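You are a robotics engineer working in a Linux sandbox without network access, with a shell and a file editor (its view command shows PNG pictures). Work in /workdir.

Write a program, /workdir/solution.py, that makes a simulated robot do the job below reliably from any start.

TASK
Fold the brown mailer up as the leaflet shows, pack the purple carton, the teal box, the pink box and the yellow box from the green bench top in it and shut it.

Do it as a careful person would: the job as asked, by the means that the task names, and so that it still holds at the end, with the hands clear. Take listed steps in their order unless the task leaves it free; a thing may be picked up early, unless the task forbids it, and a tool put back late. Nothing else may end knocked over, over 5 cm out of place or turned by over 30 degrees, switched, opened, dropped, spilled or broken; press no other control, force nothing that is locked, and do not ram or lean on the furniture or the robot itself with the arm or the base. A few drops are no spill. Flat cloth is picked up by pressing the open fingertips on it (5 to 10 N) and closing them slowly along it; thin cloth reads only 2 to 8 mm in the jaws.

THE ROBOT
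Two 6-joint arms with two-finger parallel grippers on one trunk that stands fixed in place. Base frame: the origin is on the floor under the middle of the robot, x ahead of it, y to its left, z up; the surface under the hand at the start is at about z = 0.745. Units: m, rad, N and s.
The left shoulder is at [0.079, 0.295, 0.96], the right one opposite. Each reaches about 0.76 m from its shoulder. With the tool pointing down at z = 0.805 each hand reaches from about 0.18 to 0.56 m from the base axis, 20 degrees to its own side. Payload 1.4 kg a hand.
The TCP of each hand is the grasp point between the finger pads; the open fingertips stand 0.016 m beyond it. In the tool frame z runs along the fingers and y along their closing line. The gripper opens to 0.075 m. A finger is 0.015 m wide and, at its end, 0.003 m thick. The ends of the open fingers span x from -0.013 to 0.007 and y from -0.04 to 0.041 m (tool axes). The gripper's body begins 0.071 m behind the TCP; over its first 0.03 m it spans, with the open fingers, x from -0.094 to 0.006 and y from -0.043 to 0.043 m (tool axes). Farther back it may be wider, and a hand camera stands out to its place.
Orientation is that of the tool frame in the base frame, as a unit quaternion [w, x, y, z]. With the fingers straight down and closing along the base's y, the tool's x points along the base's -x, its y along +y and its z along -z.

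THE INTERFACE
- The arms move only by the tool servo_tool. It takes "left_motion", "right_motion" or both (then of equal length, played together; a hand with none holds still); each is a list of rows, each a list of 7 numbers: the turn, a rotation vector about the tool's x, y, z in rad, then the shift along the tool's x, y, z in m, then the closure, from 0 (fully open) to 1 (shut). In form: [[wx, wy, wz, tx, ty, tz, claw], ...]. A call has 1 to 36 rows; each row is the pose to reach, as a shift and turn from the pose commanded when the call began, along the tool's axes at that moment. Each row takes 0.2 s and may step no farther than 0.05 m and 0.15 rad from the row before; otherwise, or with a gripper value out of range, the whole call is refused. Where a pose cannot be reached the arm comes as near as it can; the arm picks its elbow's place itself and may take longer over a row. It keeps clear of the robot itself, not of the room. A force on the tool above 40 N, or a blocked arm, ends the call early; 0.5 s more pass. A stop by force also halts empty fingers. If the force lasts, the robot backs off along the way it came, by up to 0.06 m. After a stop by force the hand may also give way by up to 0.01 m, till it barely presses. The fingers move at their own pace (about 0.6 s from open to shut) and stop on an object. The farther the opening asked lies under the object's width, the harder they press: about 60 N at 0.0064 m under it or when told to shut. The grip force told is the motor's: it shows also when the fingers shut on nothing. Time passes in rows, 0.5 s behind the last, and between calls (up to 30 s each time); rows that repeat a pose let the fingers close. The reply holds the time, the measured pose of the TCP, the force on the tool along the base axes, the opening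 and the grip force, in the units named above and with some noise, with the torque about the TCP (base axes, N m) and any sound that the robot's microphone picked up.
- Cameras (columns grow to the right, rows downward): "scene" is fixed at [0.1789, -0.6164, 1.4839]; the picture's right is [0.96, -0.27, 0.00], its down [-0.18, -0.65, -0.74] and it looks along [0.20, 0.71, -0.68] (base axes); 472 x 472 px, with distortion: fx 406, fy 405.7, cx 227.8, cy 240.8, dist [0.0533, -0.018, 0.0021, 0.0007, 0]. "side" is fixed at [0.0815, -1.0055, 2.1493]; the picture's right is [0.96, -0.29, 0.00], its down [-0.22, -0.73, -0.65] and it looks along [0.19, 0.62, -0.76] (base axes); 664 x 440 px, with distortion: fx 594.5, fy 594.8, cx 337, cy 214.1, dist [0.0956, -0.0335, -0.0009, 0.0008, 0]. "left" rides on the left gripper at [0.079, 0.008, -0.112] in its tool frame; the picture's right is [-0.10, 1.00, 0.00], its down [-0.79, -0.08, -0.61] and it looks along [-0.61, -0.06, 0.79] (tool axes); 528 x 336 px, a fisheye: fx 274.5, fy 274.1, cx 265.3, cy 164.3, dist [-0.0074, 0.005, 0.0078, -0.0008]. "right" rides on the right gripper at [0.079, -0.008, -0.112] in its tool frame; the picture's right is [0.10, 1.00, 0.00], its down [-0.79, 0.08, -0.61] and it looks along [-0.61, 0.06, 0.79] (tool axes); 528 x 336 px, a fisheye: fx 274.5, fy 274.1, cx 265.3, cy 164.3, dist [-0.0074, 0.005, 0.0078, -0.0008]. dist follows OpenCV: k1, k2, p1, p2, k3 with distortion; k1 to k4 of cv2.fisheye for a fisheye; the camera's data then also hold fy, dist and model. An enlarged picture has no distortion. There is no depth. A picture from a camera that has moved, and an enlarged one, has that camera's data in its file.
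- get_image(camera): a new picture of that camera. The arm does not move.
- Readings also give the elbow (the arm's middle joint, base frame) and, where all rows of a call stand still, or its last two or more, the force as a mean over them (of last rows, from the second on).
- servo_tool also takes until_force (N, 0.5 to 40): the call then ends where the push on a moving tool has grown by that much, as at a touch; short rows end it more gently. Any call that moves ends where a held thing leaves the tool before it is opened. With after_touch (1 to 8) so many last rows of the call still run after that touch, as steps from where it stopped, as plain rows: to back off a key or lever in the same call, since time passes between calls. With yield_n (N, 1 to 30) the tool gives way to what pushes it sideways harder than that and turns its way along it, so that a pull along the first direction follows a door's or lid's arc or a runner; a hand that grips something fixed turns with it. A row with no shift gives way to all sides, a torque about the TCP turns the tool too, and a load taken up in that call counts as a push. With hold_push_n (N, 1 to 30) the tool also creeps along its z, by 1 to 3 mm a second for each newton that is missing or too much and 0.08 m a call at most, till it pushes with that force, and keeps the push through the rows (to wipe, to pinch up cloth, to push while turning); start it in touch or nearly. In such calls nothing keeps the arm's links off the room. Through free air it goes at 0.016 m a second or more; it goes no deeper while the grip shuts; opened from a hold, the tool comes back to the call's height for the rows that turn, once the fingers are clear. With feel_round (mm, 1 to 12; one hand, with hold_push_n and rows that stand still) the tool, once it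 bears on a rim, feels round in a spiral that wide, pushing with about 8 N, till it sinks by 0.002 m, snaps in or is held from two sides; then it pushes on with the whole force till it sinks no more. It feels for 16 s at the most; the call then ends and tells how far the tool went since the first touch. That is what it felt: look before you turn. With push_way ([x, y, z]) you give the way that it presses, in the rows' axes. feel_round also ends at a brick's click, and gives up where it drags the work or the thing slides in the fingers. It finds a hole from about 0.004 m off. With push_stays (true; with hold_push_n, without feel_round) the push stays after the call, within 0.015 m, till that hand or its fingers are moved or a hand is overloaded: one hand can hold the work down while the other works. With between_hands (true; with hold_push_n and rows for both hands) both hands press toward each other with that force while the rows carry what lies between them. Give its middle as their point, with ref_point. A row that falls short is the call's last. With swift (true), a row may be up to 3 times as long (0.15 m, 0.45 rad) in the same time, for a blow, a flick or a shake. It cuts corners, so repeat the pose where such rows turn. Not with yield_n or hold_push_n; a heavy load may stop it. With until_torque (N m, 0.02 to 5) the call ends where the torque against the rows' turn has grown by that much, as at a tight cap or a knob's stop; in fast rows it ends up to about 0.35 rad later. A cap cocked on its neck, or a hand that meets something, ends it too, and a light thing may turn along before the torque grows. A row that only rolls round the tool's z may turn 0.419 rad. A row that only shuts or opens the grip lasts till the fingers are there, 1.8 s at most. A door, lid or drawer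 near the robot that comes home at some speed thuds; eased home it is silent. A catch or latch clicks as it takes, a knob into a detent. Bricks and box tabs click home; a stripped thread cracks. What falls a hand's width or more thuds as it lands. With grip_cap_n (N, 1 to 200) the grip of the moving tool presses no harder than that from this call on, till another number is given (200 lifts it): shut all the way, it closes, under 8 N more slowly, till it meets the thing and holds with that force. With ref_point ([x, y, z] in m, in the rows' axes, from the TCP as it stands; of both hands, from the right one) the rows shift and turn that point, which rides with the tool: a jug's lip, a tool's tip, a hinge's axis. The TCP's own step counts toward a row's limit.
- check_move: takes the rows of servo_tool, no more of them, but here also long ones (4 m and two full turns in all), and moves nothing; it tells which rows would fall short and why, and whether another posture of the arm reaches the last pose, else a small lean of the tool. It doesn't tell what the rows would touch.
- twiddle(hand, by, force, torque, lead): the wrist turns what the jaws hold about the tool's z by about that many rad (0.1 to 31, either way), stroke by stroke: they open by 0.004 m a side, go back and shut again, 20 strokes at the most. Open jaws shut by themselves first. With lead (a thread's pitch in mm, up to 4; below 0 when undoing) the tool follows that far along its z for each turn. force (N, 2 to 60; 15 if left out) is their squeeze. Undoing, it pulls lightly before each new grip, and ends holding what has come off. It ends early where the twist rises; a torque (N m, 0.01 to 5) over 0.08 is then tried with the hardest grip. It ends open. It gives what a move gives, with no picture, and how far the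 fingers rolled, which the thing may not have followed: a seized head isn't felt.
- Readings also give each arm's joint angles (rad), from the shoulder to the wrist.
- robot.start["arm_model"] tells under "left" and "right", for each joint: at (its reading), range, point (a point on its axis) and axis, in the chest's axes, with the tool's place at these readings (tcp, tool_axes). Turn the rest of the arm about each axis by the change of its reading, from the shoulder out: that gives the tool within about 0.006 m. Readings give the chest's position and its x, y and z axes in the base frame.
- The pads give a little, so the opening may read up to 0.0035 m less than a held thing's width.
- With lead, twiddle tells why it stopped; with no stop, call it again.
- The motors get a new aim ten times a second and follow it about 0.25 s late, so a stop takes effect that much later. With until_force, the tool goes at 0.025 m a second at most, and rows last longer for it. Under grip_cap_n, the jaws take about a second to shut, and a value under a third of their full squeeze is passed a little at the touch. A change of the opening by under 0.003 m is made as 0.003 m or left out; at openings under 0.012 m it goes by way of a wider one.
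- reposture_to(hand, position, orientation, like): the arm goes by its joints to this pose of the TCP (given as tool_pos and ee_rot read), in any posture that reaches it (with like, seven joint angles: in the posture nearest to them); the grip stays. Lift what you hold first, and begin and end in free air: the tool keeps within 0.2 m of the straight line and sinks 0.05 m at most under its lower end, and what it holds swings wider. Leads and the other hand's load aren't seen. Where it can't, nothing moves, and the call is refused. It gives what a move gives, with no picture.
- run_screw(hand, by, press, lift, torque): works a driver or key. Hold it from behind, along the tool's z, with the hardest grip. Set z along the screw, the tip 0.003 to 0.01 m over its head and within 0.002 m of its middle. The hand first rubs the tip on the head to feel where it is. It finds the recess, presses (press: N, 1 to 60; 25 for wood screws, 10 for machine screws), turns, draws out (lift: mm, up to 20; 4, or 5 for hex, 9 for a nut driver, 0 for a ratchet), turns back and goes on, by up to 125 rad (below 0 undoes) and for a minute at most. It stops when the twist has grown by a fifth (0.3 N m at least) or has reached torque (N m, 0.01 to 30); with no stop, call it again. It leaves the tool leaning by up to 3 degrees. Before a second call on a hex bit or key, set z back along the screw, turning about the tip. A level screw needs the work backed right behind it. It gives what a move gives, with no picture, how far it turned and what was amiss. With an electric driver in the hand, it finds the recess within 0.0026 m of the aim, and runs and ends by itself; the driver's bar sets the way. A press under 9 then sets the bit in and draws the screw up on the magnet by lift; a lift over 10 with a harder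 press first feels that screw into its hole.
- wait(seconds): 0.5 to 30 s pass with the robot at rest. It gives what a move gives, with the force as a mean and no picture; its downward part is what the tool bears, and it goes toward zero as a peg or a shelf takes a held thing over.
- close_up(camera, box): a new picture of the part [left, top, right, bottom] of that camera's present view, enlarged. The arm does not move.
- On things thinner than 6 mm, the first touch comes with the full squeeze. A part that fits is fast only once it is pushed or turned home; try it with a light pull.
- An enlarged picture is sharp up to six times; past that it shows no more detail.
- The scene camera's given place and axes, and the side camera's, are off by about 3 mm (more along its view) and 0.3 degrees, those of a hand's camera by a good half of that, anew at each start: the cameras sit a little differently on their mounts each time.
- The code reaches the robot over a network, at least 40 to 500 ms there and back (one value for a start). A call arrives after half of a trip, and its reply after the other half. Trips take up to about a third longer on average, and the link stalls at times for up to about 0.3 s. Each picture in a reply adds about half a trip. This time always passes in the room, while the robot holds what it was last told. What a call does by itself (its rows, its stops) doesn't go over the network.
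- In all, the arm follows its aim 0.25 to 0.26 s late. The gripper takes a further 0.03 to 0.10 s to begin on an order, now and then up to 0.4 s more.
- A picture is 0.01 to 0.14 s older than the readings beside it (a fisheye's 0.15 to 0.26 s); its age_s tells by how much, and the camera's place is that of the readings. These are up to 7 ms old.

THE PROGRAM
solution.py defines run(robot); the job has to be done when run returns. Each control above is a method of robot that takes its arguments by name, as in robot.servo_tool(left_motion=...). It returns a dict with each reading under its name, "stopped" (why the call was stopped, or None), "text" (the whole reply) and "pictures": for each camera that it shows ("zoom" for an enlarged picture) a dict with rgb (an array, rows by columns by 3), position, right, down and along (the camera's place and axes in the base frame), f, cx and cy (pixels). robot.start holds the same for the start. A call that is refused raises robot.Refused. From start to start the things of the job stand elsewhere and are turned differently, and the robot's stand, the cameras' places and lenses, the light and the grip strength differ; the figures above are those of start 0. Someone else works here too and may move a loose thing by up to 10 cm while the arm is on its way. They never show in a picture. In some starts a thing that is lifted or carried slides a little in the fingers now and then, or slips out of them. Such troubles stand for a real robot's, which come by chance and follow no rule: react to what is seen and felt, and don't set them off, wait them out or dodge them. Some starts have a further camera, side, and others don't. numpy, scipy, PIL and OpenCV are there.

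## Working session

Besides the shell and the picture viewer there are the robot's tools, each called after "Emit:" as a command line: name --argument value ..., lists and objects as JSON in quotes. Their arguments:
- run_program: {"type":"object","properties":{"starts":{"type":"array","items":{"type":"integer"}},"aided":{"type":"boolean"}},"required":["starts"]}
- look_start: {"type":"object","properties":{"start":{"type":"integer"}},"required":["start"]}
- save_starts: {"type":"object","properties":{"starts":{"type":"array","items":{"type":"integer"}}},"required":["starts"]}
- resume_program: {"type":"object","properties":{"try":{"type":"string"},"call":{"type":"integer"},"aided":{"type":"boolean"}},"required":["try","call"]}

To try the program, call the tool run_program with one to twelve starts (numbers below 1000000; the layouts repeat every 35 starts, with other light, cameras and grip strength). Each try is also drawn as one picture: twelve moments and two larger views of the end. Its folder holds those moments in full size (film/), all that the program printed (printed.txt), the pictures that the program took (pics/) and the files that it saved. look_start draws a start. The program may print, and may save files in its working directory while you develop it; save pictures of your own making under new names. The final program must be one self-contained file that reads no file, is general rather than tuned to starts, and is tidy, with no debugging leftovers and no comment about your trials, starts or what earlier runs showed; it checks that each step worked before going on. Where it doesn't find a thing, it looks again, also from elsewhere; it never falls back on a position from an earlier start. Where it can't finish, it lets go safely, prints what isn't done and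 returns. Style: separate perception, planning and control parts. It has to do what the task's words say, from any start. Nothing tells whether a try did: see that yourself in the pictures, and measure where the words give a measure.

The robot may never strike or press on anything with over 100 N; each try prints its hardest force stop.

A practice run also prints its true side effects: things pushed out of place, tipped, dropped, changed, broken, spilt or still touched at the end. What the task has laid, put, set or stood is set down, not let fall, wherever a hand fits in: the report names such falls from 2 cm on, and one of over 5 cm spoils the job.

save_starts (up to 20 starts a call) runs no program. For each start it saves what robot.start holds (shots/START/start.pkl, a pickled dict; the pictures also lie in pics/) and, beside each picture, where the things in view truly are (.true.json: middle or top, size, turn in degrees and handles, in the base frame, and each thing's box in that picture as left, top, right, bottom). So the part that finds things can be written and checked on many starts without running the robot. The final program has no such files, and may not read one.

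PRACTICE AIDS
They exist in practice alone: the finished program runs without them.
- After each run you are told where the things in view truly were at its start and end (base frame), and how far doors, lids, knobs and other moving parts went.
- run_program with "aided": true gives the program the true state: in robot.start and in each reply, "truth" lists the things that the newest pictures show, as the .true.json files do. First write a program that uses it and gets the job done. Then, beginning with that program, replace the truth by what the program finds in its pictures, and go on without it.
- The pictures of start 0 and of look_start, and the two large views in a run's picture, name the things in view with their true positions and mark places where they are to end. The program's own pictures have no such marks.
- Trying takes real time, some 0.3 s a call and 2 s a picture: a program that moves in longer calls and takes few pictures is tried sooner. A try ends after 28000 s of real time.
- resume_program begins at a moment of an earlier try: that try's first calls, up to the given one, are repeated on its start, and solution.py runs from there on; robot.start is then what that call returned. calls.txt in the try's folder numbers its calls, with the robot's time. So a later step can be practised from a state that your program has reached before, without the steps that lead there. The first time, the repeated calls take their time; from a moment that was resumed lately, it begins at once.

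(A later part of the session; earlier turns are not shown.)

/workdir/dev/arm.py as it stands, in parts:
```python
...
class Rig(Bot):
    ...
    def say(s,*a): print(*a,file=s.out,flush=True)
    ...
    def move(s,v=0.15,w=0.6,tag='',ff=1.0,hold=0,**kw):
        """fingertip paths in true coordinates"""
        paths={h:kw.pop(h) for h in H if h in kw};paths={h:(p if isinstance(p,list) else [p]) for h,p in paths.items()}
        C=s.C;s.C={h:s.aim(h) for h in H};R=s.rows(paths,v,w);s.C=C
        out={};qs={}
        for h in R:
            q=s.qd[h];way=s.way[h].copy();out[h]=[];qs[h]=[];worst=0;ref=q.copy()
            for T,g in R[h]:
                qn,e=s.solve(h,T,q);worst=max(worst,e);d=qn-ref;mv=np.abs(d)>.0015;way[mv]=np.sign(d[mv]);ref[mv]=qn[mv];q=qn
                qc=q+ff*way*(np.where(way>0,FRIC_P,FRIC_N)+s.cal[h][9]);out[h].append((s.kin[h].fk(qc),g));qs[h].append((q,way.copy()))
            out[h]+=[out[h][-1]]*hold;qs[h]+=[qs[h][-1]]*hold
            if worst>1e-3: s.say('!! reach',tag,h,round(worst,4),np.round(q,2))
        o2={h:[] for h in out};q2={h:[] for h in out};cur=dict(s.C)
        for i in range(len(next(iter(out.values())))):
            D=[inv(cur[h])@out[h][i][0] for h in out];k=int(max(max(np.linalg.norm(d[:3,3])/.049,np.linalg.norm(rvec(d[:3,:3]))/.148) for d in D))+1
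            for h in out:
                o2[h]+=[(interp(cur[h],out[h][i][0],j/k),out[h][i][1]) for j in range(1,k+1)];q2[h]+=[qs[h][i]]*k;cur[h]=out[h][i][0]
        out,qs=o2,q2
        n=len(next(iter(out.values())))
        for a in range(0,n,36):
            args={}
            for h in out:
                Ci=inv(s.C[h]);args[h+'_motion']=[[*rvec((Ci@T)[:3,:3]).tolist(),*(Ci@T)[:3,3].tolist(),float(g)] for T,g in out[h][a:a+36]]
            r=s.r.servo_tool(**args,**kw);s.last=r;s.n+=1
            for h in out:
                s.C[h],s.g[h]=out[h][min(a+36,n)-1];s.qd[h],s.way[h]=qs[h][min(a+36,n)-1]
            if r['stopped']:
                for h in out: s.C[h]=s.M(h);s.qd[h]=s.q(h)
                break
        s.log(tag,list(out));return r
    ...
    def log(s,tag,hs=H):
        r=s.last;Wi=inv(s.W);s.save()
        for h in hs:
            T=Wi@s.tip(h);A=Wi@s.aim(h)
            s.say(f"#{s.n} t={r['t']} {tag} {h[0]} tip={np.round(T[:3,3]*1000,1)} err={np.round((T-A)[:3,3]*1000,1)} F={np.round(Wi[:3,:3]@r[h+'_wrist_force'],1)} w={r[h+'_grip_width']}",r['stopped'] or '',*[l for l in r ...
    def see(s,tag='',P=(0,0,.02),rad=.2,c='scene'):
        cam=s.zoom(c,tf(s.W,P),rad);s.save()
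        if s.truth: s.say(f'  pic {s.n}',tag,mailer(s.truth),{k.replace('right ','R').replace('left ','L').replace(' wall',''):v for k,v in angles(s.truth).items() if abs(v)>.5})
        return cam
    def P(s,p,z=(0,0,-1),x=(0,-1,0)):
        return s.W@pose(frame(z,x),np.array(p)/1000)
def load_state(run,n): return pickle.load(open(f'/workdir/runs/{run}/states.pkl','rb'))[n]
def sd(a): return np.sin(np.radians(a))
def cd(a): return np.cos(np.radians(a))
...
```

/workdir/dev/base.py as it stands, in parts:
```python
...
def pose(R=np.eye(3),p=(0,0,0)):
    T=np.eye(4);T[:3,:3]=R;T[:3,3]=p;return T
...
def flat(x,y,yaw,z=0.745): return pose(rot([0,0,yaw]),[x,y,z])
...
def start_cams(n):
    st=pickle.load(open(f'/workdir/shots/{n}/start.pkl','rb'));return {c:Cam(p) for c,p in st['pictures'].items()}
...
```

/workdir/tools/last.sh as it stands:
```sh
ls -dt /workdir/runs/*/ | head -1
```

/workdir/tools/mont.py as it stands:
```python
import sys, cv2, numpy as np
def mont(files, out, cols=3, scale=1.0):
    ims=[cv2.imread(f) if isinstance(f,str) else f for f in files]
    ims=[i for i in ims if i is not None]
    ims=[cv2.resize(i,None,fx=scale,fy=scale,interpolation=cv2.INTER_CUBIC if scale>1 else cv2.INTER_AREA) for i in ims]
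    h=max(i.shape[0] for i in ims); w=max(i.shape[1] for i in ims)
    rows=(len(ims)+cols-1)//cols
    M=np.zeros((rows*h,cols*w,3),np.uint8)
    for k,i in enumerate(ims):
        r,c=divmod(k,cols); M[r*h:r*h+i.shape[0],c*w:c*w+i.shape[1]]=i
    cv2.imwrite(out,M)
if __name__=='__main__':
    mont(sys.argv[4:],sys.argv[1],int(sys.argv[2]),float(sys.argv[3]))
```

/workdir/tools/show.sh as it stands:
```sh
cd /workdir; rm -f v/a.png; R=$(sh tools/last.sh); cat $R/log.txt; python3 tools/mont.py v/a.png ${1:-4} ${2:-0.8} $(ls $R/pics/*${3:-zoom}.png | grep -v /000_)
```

```bash
sh /workdir/tools/show.sh
```

```text
#1 t=3.2 cal l tip=[-149.6  -30.8  155.2] err=[ 2.2 -0.7  0.2] F=[-2.4 -6.6 -1.3] w=0.0 
#1 t=3.2 cal r tip=[150.9 -47.4 155.9] err=[ 3.1 -1.6  0.9] F=[ 1.6 -9.6 -2.5] w=0.0 
left 226 0.23
right 249 0.2
#4 t=8.2 cal l tip=[-135.8   69.1   94.8] err=[ 0.8 -0.2 -0.2] F=[ 0.  -1.4  2.4] w=0.0 
#4 t=8.2 cal r tip=[141.1  57.2  96.3] err=[-2.   2.6  1.3] F=[-0.7  0.9  2.7] w=0.0 
left 268 0.03
right 152 0.16
#7 t=11.6 cal l tip=[-173.6  -50.    84.6] err=[-0.8 -1.  -0.4] F=[ 2.8  6.  -2. ] w=0.0 
#7 t=11.6 cal r tip=[166.7 -68.2  83.4] err=[-0.1 -1.4 -1.6] F=[-1.   6.9 -2.2] w=0.0 
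left 269 0.04
right 200 0.11
#10 t=15.9 cal l tip=[-116.1   27.1   83.8] err=[ 2.6 -1.1 -1.2] F=[-5.  -6.4 -0.5] w=0.0 
#10 t=15.9 cal r tip=[117.1  14.1  83.9] err=[-3.9 -1.5 -1.1] F=[ 3.9 -5.8  1.2] w=0.0 
left 196 0.22
right 170 0.18
#13 t=20.0 cal l tip=[-131.5  -62.2  105.7] err=[ 1.9 -1.1  0.7] F=[ 3.5  6.  -0.8] w=0.0 
#13 t=20.0 cal r tip=[124.5 -78.1 103.8] err=[-1.7 -3.4 -1.2] F=[-3.   7.4 -0.2] w=0.0 
left 238 0.22
right 219 0.17
#16 t=23.9 cal l tip=[-177.2   50.8  133.8] err=[ 0.3 -0.5 -1.2] F=[2.9 6.7 0.1] w=0.0 
#16 t=23.9 cal r tip=[183.   32.7 135. ] err=[1.  0.2 0. ] F=[-1.   7.  -0.6] w=0.0 
left 214 0.04
right 208 0.13
#19 t=29.3 cal l tip=[-191.   -29.4   75. ] err=[ 0.8 -1.4  0. ] F=[-1.1 -0.2  1.9] w=0.0 
#19 t=29.3 cal r tip=[188.8 -48.9  74.9] err=[ 1.  -1.  -0.1] F=[ 1.5 -0.5  1.9] w=0.0 
left 216 0.21
right 194 0.2
#22 t=33.8 cal l tip=[-119.2    6.5  112.9] err=[ 0.6 -1.8 -2.1] F=[ 2.4  7.8 -1.7] w=0.0 
#22 t=33.8 cal r tip=[120.5  -2.7 112.1] err=[ 0.5  1.6 -2.9] F=[-0.7  8.3 -1.1] w=0.0 
left 244 0.06
right 208 0.16
[ -6.8  -2.5  40.2 -12.4 -21.9   7.4  -2.1  66.8 193.3   2.6   8.9   2.1   2.9   6.2  -8.7  -1.5  -1.2   0.7  -0.3   1.5  -0.5  -0.1] [0.6361 0.4416 0.583  0.4831 0.5513 0.3855]
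[-11.7  -0.3  22.6 103.2 -18.3  -0.9  39.1  99.3 180.7   3.2  28.   -0.   -3.8  -2.1  -3.1   5.5   0.5  -1.4  -0.3  -2.5   1.9   0.1] [0.6529 0.2164 0.4215 0.244  0.6003 0.4561]
#25 t=39.6  l tip=[-68.1   8.5  41.1] err=[ 1.9 -1.5  1.1] F=[-5.9 -9.  -0.2] w=0.0 
#25 t=39.6  r tip=[  66.3 -138.4   39.4] err=[ 1.2 -1.4 -0.7] F=[ 0.1 -0.1  3.7] w=0.0 
#26 t=41.6  l tip=[-68.3   9.4  11.4] err=[ 1.7 -0.6  1.4] F=[-0.2  0.6  2.7] w=0.0 
#26 t=41.6  r tip=[  65.6 -137.5    8.7] err=[ 0.6 -0.5 -1.3] F=[ 0.1 -0.4  3. ] w=0.0 
#27 t=43.0  l tip=[-68.    9.9   8.3] err=[ 2.  -0.1  3.3] F=[-0.3  0.5  2.6] w=0.0 
#28 t=44.4  l tip=[-68.   10.8   5.2] err=[2.  0.8 5.2] F=[-1.2  0.1  4. ] w=0.0 
#29 t=45.8  l tip=[-68.1  10.6   4.1] err=[1.9 0.6 9.1] F=[-1.7 -2.5  7.6] w=0.0 
#30 t=47.1  l tip=[-68.1  10.6   4.1] err=[ 1.9  0.6 14.1] F=[-2.7 -2.4  9.6] w=0.0 
#31 t=48.5  l tip=[-68.1  10.6   3.6] err=[ 1.9  0.6 18.6] F=[-2.1 -0.3 12.6] w=0.0 
#32 t=49.8  r tip=[  64.8 -137.7    4.7] err=[-0.2 -0.7 -0.3] F=[-0.1  1.   3.4] w=0.0 
#33 t=51.2  r tip=[  64.5 -137.4    2.8] err=[-0.5 -0.4  2.8] F=[ 0.2 -1.4  5. ] w=0.0 
#34 t=52.5  r tip=[  65.6 -136.5    2.8] err=[0.6 0.5 6.8] F=[ 0.3 -2.6  8.4] w=0.0 
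  pic 35  ([0.458, -0.006, 0.746], -87.0, 0) {}
#36 t=54.6  r tip=[  68.4 -136.1    2.5] err=[ 3.4 -6.1  6.5] F=[  5.6 -14.5  14.3] w=0.0 
#37 t=56.0  r tip=[  69.1 -135.1    2.7] err=[  4.1 -11.1   6.7] F=[  5.1 -17.5  18.3] w=0.0 
#38 t=57.5  r tip=[  69.7 -134.7    2.5] err=[  4.7 -16.7   6.5] F=[  5.9 -21.1  20.5] w=0.0 
  pic 39  ([0.458, -0.006, 0.746], -87.0, 0) {}
#40 t=59.6  r tip=[  66.  -131.9    2.1] err=[ 0.7 -1.1 -1.1] F=[-1.5  0.8  0.3] w=0.0 stopped in row 3 (right hand): the force on the tool passed its limit at 40 N (the readings are from after the stop); the commanded pose is now the measured one stops so far: 1, the hardest at 40 N
  pic 41 10 ([0.461, -0.007, 0.746], -86.0, 0) {}
#42 t=62.1  r tip=[  65.6 -112.8   22.1] err=[0.6 0.7 2.2] F=[-1.5  0.5 -4. ] w=0.0  stops so far: 1, the hardest at 40 N
  pic 43 20 ([0.461, -0.007, 0.746], -86.0, 0) {}
#44 t=64.2  r tip=[  68.4 -111.8   29.6] err=[ 3.4 -2.5  0.6] F=[-0.1 -0.7 -4.9] w=0.0  stops so far: 1, the hardest at 40 N
  pic 45 30 ([0.461, -0.007, 0.746], -86.0, 0) {}
#46 t=66.6  r tip=[  66.7 -101.3   42.7] err=[ 1.7 -1.3  1.7] F=[ 0.1 -1.2 -5.1] w=0.0  stops so far: 1, the hardest at 40 N
  pic 47 45 ([0.461, -0.007, 0.746], -86.0, 0) {}
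#48 t=68.8  r tip=[ 68.6 -90.7  50.9] err=[ 3.6 -2.7  0.7] F=[ 0.5 -1.1 -4.8] w=0.0  stops so far: 1, the hardest at 40 N
  pic 49 60 ([0.461, -0.007, 0.746], -86.0, 0) {}
#50 t=71.1  r tip=[ 68.7 -76.7  54.1] err=[ 3.7 -2.7 -2. ] F=[ 4.7 -3.7  1. ] w=0.0  stops so far: 1, the hardest at 40 N
  pic 51 75 ([0.461, -0.007, 0.746], -86.0, 0) {}
#52 t=73.3  r tip=[ 68.1 -60.7  57.8] err=[ 3.1 -1.7 -0.2] F=[ 4.9 -4.4  1.2] w=0.0  stops so far: 1, the hardest at 40 N
  pic 53 90 ([0.461, -0.007, 0.746], -86.0, 0) {}
#54 t=76.5  r tip=[  68.4 -131.6   65.4] err=[ 3.3 -1.6  0.4] F=[-4.7  4.  -3.4] w=0.0  stops so far: 1, the hardest at 40 N
  pic 55 rel ([0.461, -0.007, 0.746], -86.0, 0) {}
```

View /workdir/v/a.png

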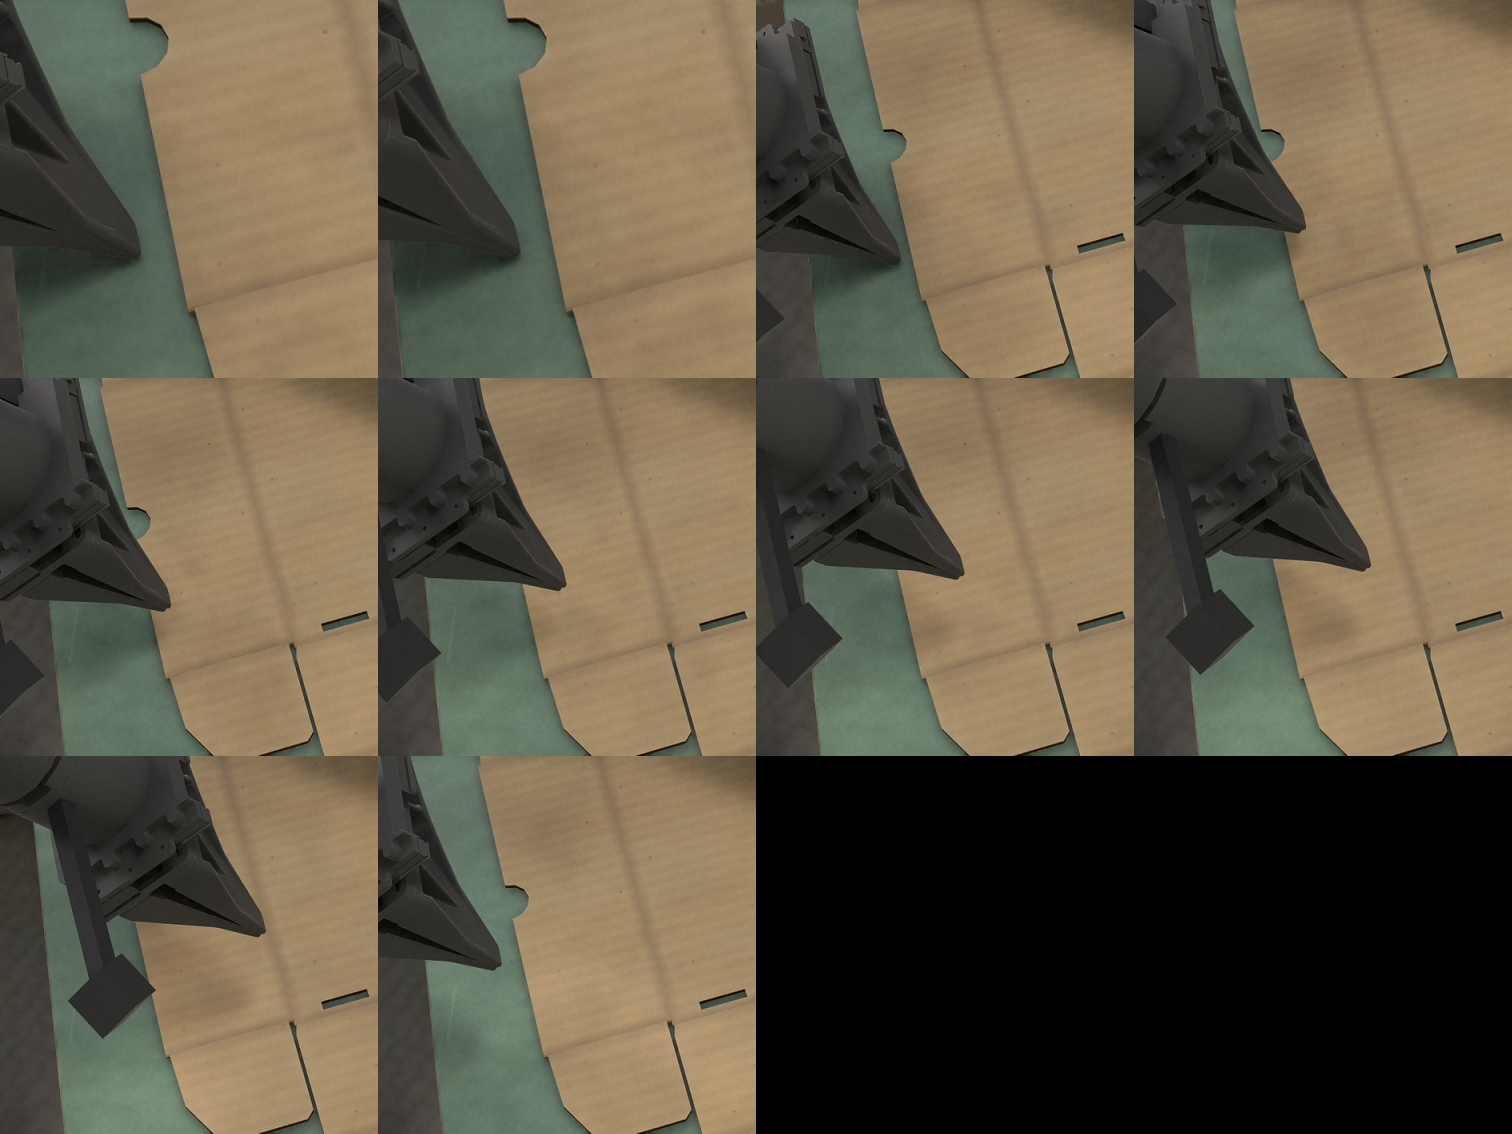

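```bash
cd /workdir; cp runs/011_start24/cal.pkl dev/c24.pkl; python3 - <<'E'
s=open('dev/arm.py').read()
s=s.replace("""and l not in (r['stopped'] or '')])""","""and l not in (r['stopped'] or '') and not l.startswith('stops so far')])""")
s=s.replace("""for h in out: s.C[h]=s.M(h);s.qd[h]=s.q(h)""","""for h in out: s.C[h]=s.M(h);s.qd[h]=s.q(h)
                s.say(r['stopped'])""").replace(""",r['stopped'] or '',*[l""",""",*[l""")
s+='''
def begin(robot,start,W,resume=None):
    b=Rig(robot,pickle.load(open(f'/workdir/dev/c{start}.pkl','rb')),load_state(*resume) if resume else None);b.cams=start_cams(start);b.W=flat(W[0],W[1],np.radians(W[2]));return b
def off(T,x=0,y=0,z=0): return T@pose(p=np.array([x,y,z])/1000)
def G(w): return 1-w/75
'''
open('dev/arm.py','w').write(s)
E
cat > solution.py <<'E'
import sys; sys.path.insert(0,'/workdir/dev')
from arm import *
RESUME=('011_start24',31)
def run(robot):
    b=begin(robot,24,(.458,-.006,-87),RESUME)
    a=20;zr=(0,sd(a),-cd(a));xr=(1,0,0)
    F=lambda y,z,w: (off(b.P([65,y,z],zr,xr),y=-w/2),G(w))
    b.move(right=[(b.P([65,-130,30],zr,xr),1),F(-131,20,50),F(-131,8,50)],v=.05,hold=1)
    b.move(right=F(-131,-2,50),v=.03,hold=1)
    b.see('',P=(.06,-.12,0),rad=.06)
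    T=F(-131,-2,50)[0]
    for w in (42,34,26):
        b.move(right=(T,G(w)),hold=1)
        b.see(w,P=(.06,-.12,0),rad=.06)
    for t in (10,20,30,45,60,75,90):
        b.move(right=F(-59-61*cd(t),61*sd(t),26),v=.03)
        b.see(t,P=(.06,-.1,0.03),rad=.1)
    b.move(right=[F(-65,85,50),F(-130,85,50)],v=.05)
    b.see('rel',P=(.06,-.1,0.03),rad=.1)
E
python3 tools/dry.py 24
```

```text
#55 t=18.3  r tip=[  65.  -106.5   93.5] err=[ 0. -0. -0.] F=[0. 0. 0.] w=0.049999999999999996
```

Emit:
resume_program --try "011_start24" --call 31 --aided true

```text
start 24: the program ran to its end; ended at 79 s after 25 calls; force stops 0; side effects: post box is still touched; picture: runs/012_start24/film.png
truly, at the start (base frame, m): brown mailer middle [0.458, -0.006, 0.746], turned -87.0 degrees; purple carton middle [0.341, -0.218, 0.759], turned -82.0 degrees; brown mailer inside top [0.462, -0.006, 0.748], turned -87.0 degrees; teal box middle [0.63, -0.205, 0.753], turned -29.0 degrees; pink box middle [0.526, 0.39, 0.753], turned -1.0 degrees; yellow box middle [0.625, 0.235, 0.753], turned 108.0 degrees; brown mailer right front ear middle [0.373, -0.132, 0.746], turned to -0.0 degrees (shut 90.0, open 0.0); brown mailer front wall middle [0.366, -0.011, 0.746], turned to 0.0 degrees (shut 90.0, open 0.0); brown mailer right outer wall middle [0.465, -0.139, 0.746], turned to -0.0 degrees (shut 90.0, open 0.0); brown mailer right wall top middle [0.467, -0.176, 0.746], turned to 0.0 degrees (shut 90.0, open 0.0); brown mailer left front ear middle [0.36, 0.11, 0.746], turned to -0.0 degrees (shut 90.0, open 0.0); brown mailer right inner wall middle [0.469, -0.213, 0.746], turned to 0.0 degrees (shut 90.0, open 0.0); brown mailer left outer wall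 middle [0.451, 0.126, 0.746], turned to -0.0 degrees (shut 90.0, open 0.0); brown mailer right back ear middle [0.556, -0.123, 0.746], turned to 0.0 degrees (shut 90.0, open 0.0); brown mailer back wall middle [0.551, -0.001, 0.746], turned to -0.0 degrees (shut 90.0, open 0.0); brown mailer left inner wall middle [0.447, 0.2, 0.746], turned to 0.0 degrees (shut 90.0, open 0.0)
truly, at the end (base frame, m): brown mailer middle [0.459, -0.007, 0.746], turned -86.0 degrees; purple carton middle [0.341, -0.218, 0.759], turned -82.0 degrees; brown mailer inside top [0.463, -0.006, 0.748], turned -86.0 degrees; teal box middle [0.63, -0.205, 0.753], turned -29.0 degrees; pink box middle [0.526, 0.39, 0.753], turned -1.0 degrees; yellow box middle [0.625, 0.235, 0.753], turned 108.0 degrees; brown mailer left outer wall middle [0.451, 0.126, 0.747], turned to 0.0 degrees (shut 90.0, open 0.0); brown mailer left wall top middle [0.449, 0.163, 0.747], turned to -0.0 degrees (shut 90.0, open 0.0); brown mailer left back ear middle [0.543, 0.12, 0.747], turned to 0.1 degrees (shut 90.0, open 0.0); brown mailer left front ear middle [0.36, 0.109, 0.747], turned to 0.0 degrees (shut 90.0, open 0.0); brown mailer back wall middle [0.552, -0.001, 0.746], turned to 0.0 degrees (shut 90.0, open 0.0); brown mailer right front ear middle [0.376, -0.134, 0.747], turned to 0.0 degrees (shut 90.0, open 0.0); brown mailer front wall middle [0.367, -0.013, 0.747], turned to 0.1 degrees (shut 90.0, open 0.0); brown mailer left inner wall middle [0.446, 0.199, 0.747], turned to -0.0 degrees (shut 90.0, open 0.0); brown mailer right outer wall middle [0.468, -0.139, 0.747], turned to 0.0 degrees (shut 90.0, open 0.0); brown mailer left lid wing middle [0.637, 0.117, 0.746], turned to 0.0 degrees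 (shut 90.0, open 0.0)
truly, parts that move: brown mailer right front ear turns from 90 (shut) to 0 (open) degrees: -0 at the start, -0 to -0 on the way, 0 at the end; brown mailer front wall turns from 90 (shut) to 0 (open) degrees: 0 at the start, 0 to 0.1 on the way, 0.1 at the end; brown mailer right outer wall turns from 90 (shut) to 0 (open) degrees: -0 at the start, -0 to -0 on the way, 0 at the end; brown mailer right wall top turns from 90 (shut) to 0 (open) degrees: 0 at the start, 0 to 0 on the way, -0 at the end; brown mailer left front ear turns from 90 (shut) to 0 (open) degrees: -0 at the start, -0 to -0 on the way, 0 at the end; brown mailer right inner wall turns from 90 (shut) to 0 (open) degrees: 0 at the start, 0 to 0 on the way, 0 at the end; brown mailer left outer wall turns from 90 (shut) to 0 (open) degrees: -0 at the start, -0 to -0 on the way, 0 at the end; brown mailer right back ear turns from 90 (shut) to 0 (open) degrees: 0 at the start, 0 to 0 on the way, 0 at the end
```

```bash
sh /workdir/tools/show.sh
```

```text
#32 t=51.2  r tip=[  64.6 -108.6   14.7] err=[-0.4 -1.1 -1.9] F=[-0.9 -0.1  3.6] w=0.0499
#33 t=52.8  r tip=[  64.4 -108.4    9.8] err=[-0.6 -0.9  3.2] F=[-0.8 -1.2  9.5] w=0.0499
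  pic 34  ([0.458, -0.006, 0.746], -87.0, 0) {}
#35 t=54.9  r tip=[  64.6 -109.2    8. ] err=[-0.4 -1.7  1.5] F=[-1.5 -1.5  7.8] w=0.0418
  pic 36 42 ([0.458, -0.006, 0.746], -87.0, 0) {}
#37 t=56.9  r tip=[  64.9 -109.9    6.6] err=[-0.1 -2.4  0.1] F=[-1.2 -3.9  7.5] w=0.0339
  pic 38 34 ([0.458, -0.006, 0.746], -87.0, 0) {}
#39 t=58.9  r tip=[  65.2 -111.3    5.6] err=[ 0.2 -3.8 -1. ] F=[-1.5 -2.   8. ] w=0.0257
  pic 40 26 ([0.459, -0.007, 0.746], -86.0, 0) {}
#41 t=60.9  r tip=[  63.3 -106.3   15.7] err=[-1.7  0.5  0.6] F=[-0.3 -1.2 -4.1] w=0.0257
  pic 42 10 ([0.459, -0.007, 0.746], -86.0, 0) {}
#43 t=63.0  r tip=[  64.3 -103.9   25.3] err=[-0.7  0.2 -0. ] F=[ 0.8 -0.8 -4.2] w=0.0257
  pic 44 20 ([0.459, -0.007, 0.746], -86.0, 0) {}
#45 t=65.1  r tip=[  64.4 -100.5   34.9] err=[-0.6 -0.9 -0.1] F=[-0.9 -1.4 -4.5] w=0.0257
  pic 46 30 ([0.459, -0.007, 0.746], -86.0, 0) {}
#47 t=67.6  r tip=[ 63.9 -90.2  47. ] err=[-1.1 -0.3 -0.6] F=[-0.4 -1.6 -5.2] w=0.0257
  pic 48 45 ([0.459, -0.007, 0.746], -86.0, 0) {}
#49 t=69.8  r tip=[ 64.5 -79.3  56.1] err=[-0.5 -2.  -1.2] F=[ 5.  -5.   0.4] w=0.0257
  pic 50 60 ([0.459, -0.007, 0.746], -86.0, 0) {}
#51 t=72.1  r tip=[ 64.3 -62.9  62.7] err=[-0.7 -0.3 -0.7] F=[ 4.6 -5.8 -0.5] w=0.0257
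  pic 52 75 ([0.459, -0.007, 0.746], -86.0, 0) {}
#53 t=74.4  r tip=[ 64.4 -47.6  64.2] err=[-0.6 -0.8 -1.3] F=[ 5.3 -5.6  0.5] w=0.0257
  pic 54 90 ([0.459, -0.007, 0.746], -86.0, 0) {}
#55 t=78.2  r tip=[  65.1 -104.4   92.5] err=[ 0.1  2.1 -1.1] F=[-4.9  4.8 -0.3] w=0.0497
  pic 56 rel ([0.459, -0.007, 0.746], -86.0, 0) {}
```

View /workdir/v/a.png

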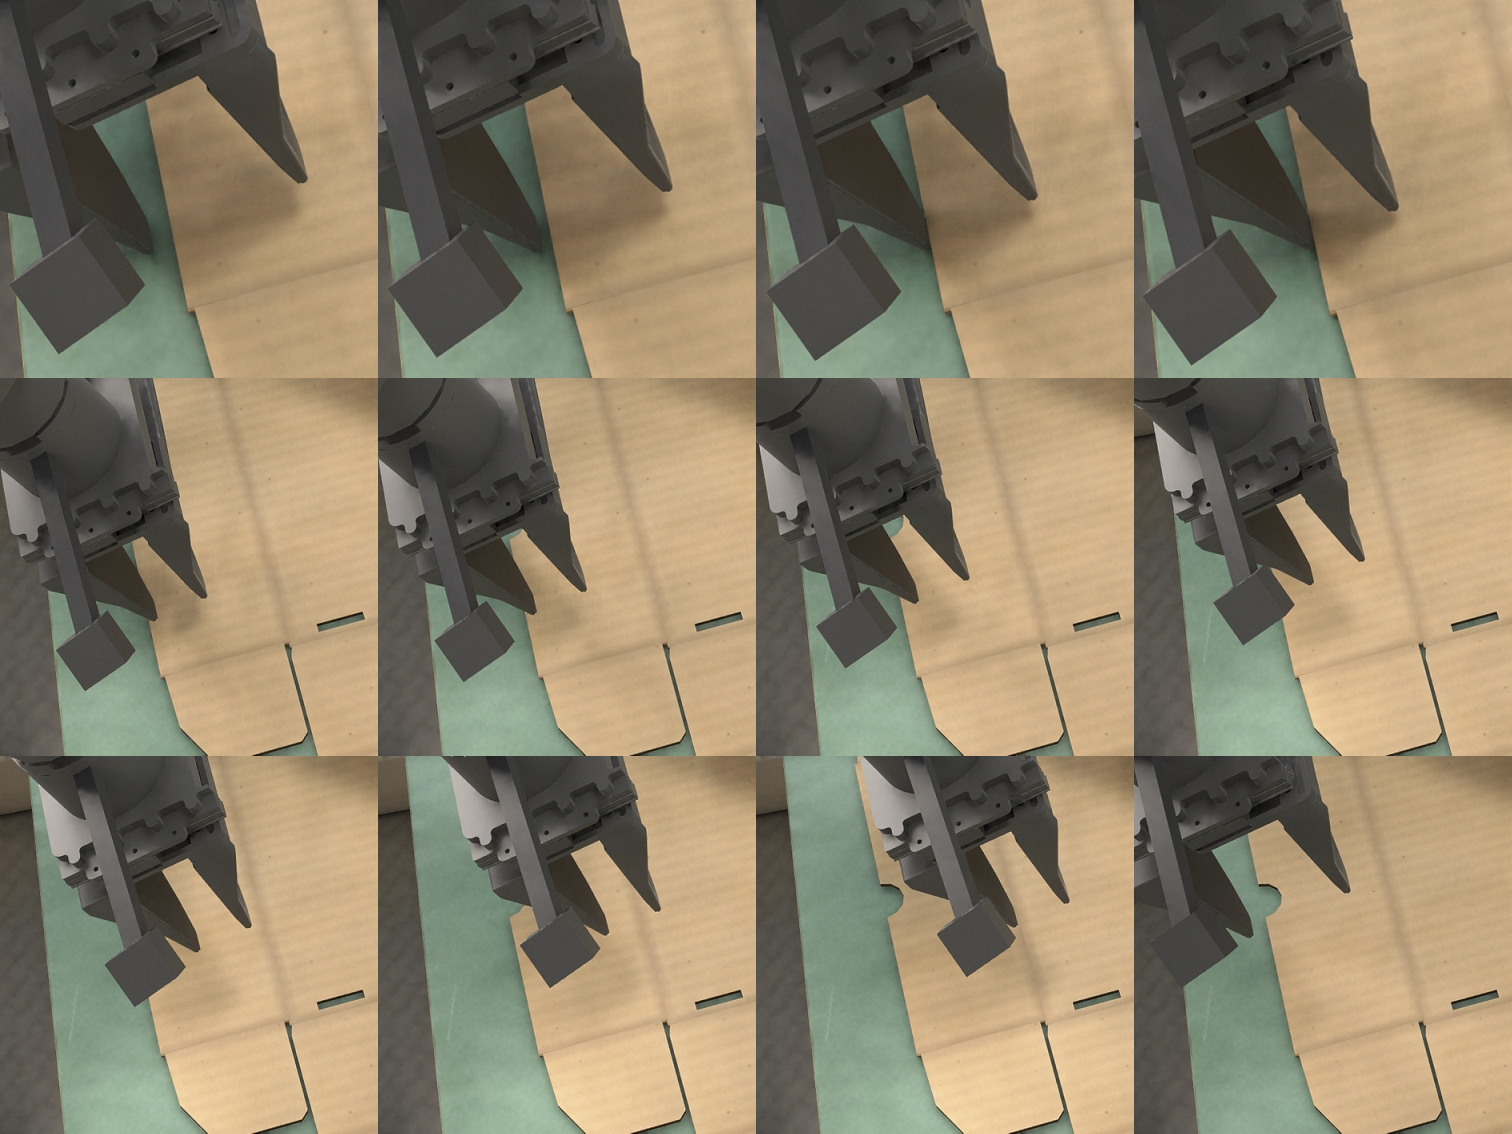

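```bash
cd /workdir; ls; ls runs; cat solution.py; cat dev/base.py
```

```text
dev
pics
runs
shots
solution.py
start0
tools
v
003_start3
004_start3
005_start13
006_start21
007_start13
008_start13
009_start13
010_start13
011_start24
012_start24
import sys; sys.path.insert(0,'/workdir/dev')
from arm import *
RESUME=('011_start24',31)
def run(robot):
    b=begin(robot,24,(.458,-.006,-87),RESUME)
    a=20;zr=(0,sd(a),-cd(a));xr=(1,0,0)
    F=lambda y,z,w: (off(b.P([65,y,z],zr,xr),y=-w/2),G(w))
    b.move(right=[(b.P([65,-130,30],zr,xr),1),F(-131,20,50),F(-131,8,50)],v=.05,hold=1)
    b.move(right=F(-131,-2,50),v=.03,hold=1)
    b.see('',P=(.06,-.12,0),rad=.06)
    T=F(-131,-2,50)[0]
    for w in (42,34,26):
        b.move(right=(T,G(w)),hold=1)
        b.see(w,P=(.06,-.12,0),rad=.06)
    for t in (10,20,30,45,60,75,90):
        b.move(right=F(-59-61*cd(t),61*sd(t),26),v=.03)
        b.see(t,P=(.06,-.1,0.03),rad=.1)
    b.move(right=[F(-65,85,50),F(-130,85,50)],v=.05)
    b.see('rel',P=(.06,-.1,0.03),rad=.1)
import numpy as np, cv2, json, pickle, time
from scipy.spatial.transform import Rotation as Ro
np.set_printoptions(precision=4,suppress=True,linewidth=160)
def unit(v):
    v=np.asarray(v,float); return v/np.linalg.norm(v)
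def rot(v): return Ro.from_rotvec(v).as_matrix()
def rvec(R): return Ro.from_matrix(R).as_rotvec()
def pose(R=np.eye(3),p=(0,0,0)):
    T=np.eye(4);T[:3,:3]=R;T[:3,3]=p;return T
def inv(T): return pose(T[:3,:3].T,-T[:3,:3].T@T[:3,3])
def tf(T,P): return np.asarray(P,float)@T[:3,:3].T+T[:3,3]
def flat(x,y,yaw,z=0.745): return pose(rot([0,0,yaw]),[x,y,z])
def frame(z,x):
    z=unit(z);x=np.asarray(x,float);x=unit(x-z*(x@z));return np.c_[x,np.cross(z,x),z]
def read_pose(r,h):
    w=r[h+'_ee_rot'];return pose(Ro.from_quat([*w[1:],w[0]]).as_matrix(),r[h+'_tool_pos'])
def interp(A,B,s):
    return pose(A[:3,:3]@rot(s*rvec(A[:3,:3].T@B[:3,:3])),A[:3,3]*(1-s)+B[:3,3]*s)
J=[0,1,3,4,5,6]
class Kin:
    def __init__(s,m,chest=(0,0,0.96)):
        s.P=np.array(m['point'])[J]+chest;s.A=np.array([unit(a) for a in np.array(m['axis'])[J]])
        s.q0=np.array(m['at'])[J];s.rng=np.array(m['range'])[J]
        u,_,v=np.linalg.svd(np.array(m['tool_axes']).T)
        s.T0=pose(u@v,np.array(m['tcp'])+chest)
    def chain(s,q):
        T=np.eye(4);P=[];A=[]
        for i in range(6):
            P.append(T[:3,:3]@s.P[i]+T[:3,3]);A.append(T[:3,:3]@s.A[i])
            R=cv2.Rodrigues(s.A[i]*(q[i]-s.q0[i]))[0];T=T@pose(R,s.P[i]-R@s.P[i])
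        return T@s.T0,np.array(P),np.array(A)
    def fk(s,q): return s.chain(q)[0]
    def jac(s,q):
        T,P,A=s.chain(q);return T,np.r_[np.cross(A,T[:3,3]-P).T,A.T]
    def ik(s,T,q,n=40):
        q=np.array(q,float);W=np.array([1,1,1,.2,.2,.2])
        for _ in range(n):
            F,Jm=s.jac(q);e=np.r_[T[:3,3]-F[:3,3],cv2.Rodrigues(T[:3,:3]@F[:3,:3].T)[0].ravel()]*W
            if np.linalg.norm(e)<2e-5:break
            Jm=Jm*W[:,None];d=np.linalg.solve(Jm.T@Jm+1e-4*np.eye(6),Jm.T@e)
            q=np.clip(q+d*min(1,.4/np.abs(d).max()),s.rng[:,0],s.rng[:,1])
        return q,np.linalg.norm(e)
class Cam:
    def __init__(s,p):
        s.rgb=p.get('rgb');s.f=p['f'];s.fy=p.get('fy',s.f);s.cx=p['cx'];s.cy=p['cy']
        s.dist=np.array(p.get('dist',[0]*5),float);s.model=p.get('model','radial')
        u,_,v=np.linalg.svd(np.c_[p['right'],p['down'],p['along']]);s.T=pose(u@v,p['position'])
    def proj(s,P,T=None):
        c=tf(inv(s.T if T is None else T),P);c=np.atleast_2d(c);k=s.dist
        if s.model=='fisheye':
            r=np.hypot(c[:,0],c[:,1])+1e-12;t=np.arctan2(r,c[:,2]);t2=t*t
            d=t*(1+t2*(k[0]+t2*(k[1]+t2*(k[2]+t2*k[3]))))/r;x,y=c[:,0]*d,c[:,1]*d
        else:
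            z=np.maximum(c[:,2],1e-3);a,b=c[:,0]/z,c[:,1]/z;r2=np.minimum(a*a+b*b,2);g=1+r2*(k[0]+r2*(k[1]+r2*k[4]))
            x=a*g+2*k[2]*a*b+k[3]*(r2+2*a*a);y=b*g+k[2]*(r2+2*b*b)+2*k[3]*a*b
        return np.c_[s.f*x+s.cx,s.fy*y+s.cy]
def load_cam(f):
    p=json.load(open(f.replace('.png','.json')));p['rgb']=cv2.imread(f)[:,:,::-1].copy();return Cam(p)
H=('left','right')
class Bot:
    def __init__(s,robot,state=None):
        s.r=robot;s.last=robot.start
        s.model=pickle.load(open('/workdir/shots/0/start.pkl','rb'))['arm_model']
        s.kin={h:Kin(s.model[h]) for h in H}
        s.C={h:read_pose(s.last,h) for h in H};s.g={h:(1.0 if s.last[h+'_grip_width']<0.02 else 0.0) for h in H}
        s.n=0
    def M(s,h): return read_pose(s.last,h)
    def q(s,h): return np.array(s.last[h+'_joint angles'])[J]
    def rows(s,paths,v,w):
        n=max(len(p) for p in paths.values());out={h:[] for h in paths};cur={h:(s.C[h],s.g[h]) for h in paths}
        for i in range(n):
            nxt={}
            for h,p in paths.items():
                e=p[min(i,len(p)-1)];nxt[h]=e if isinstance(e,tuple) else (e,cur[h][1])
            k=1
            for h in paths:
                D=inv(cur[h][0])@nxt[h][0];k=max(k,int(np.ceil(max(np.linalg.norm(D[:3,3])/(v*.2),np.linalg.norm(rvec(D[:3,:3]))/(w*.2))-1e-9)))
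            for j in range(1,k+1):
                for h in paths: out[h].append((interp(cur[h][0],nxt[h][0],j/k),nxt[h][1]))
            cur=nxt
        return out
    def go(s,v=0.2,w=0.7,tag='',**kw):
        paths={h:kw.pop(h) for h in H if h in kw}
        paths={h:(p if isinstance(p,list) else [p]) for h,p in paths.items()}
        R=s.rows(paths,v,w);n=len(next(iter(R.values())))
        for a in range(0,n,36):
            args={}
            for h in R:
                Ci=inv(s.C[h]);args[h+'_motion']=[[*rvec((Ci@T)[:3,:3]).tolist(),*(Ci@T)[:3,3].tolist(),float(g)] for T,g in R[h][a:a+36]]
            r=s.r.servo_tool(**args,**kw);s.last=r;s.n+=1
            for h in R:
                s.C[h],s.g[h]=R[h][min(a+36,n)-1]
            if r['stopped']:
                for h in R: s.C[h]=s.M(h)
                break
        s.log(tag,list(R))
        return r
    def log(s,tag,hs=H):
        r=s.last
        for h in hs:
            M=s.M(h);print(f"#{s.n} t={r['t']} {tag} {h} M={M[:3,3]*1000} C-M={np.round((s.C[h]-M)[:3,3]*1000,1)} dR={np.round(np.degrees(rvec(s.C[h][:3,:3]@M[:3,:3].T)),1)} F={r[h+'_wrist_force']} w={r[h+'_grip_width']} q={np.round(s.q(h),2)}",r['stopped'] or '',[ (k,v) for k,v in r.items() if 'sound' in k or 'click' in k] or '')
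    def pic(s,c):
        r=s.r.get_image(camera=c);s.n+=1;s.truth=r.get('truth');return Cam(r['pictures'][c])
    def zoom(s,c,P,rad,cam=None):
        cam=cam or s.cams[c];u=cam.proj(np.array([P]))[0];d=np.linalg.norm(cam.T[:3,3]-P);k=cam.f*rad/d
        hh,ww=cam.rgb.shape[:2];k=min(k,hh/2-1);u=np.clip(u,k,[ww-k,hh-k])
        r=s.r.close_up(camera=c,box=[int(u[0]-k),int(u[1]-k),int(u[0]+k),int(u[1]+k)]);s.n+=1;s.truth=r.get('truth');return Cam(r['pictures']['zoom'])
def start_cams(n):
    st=pickle.load(open(f'/workdir/shots/{n}/start.pkl','rb'));return {c:Cam(p) for c,p in st['pictures'].items()}
def angles(truth):
    return {t['name'].replace('brown mailer ',''):t['now'] for t in truth if 'now' in t}
def mailer(truth):
    t=[t for t in truth if t['name']=='brown mailer'][0];return t['centre'],t['yaw'],t['tilt']
```

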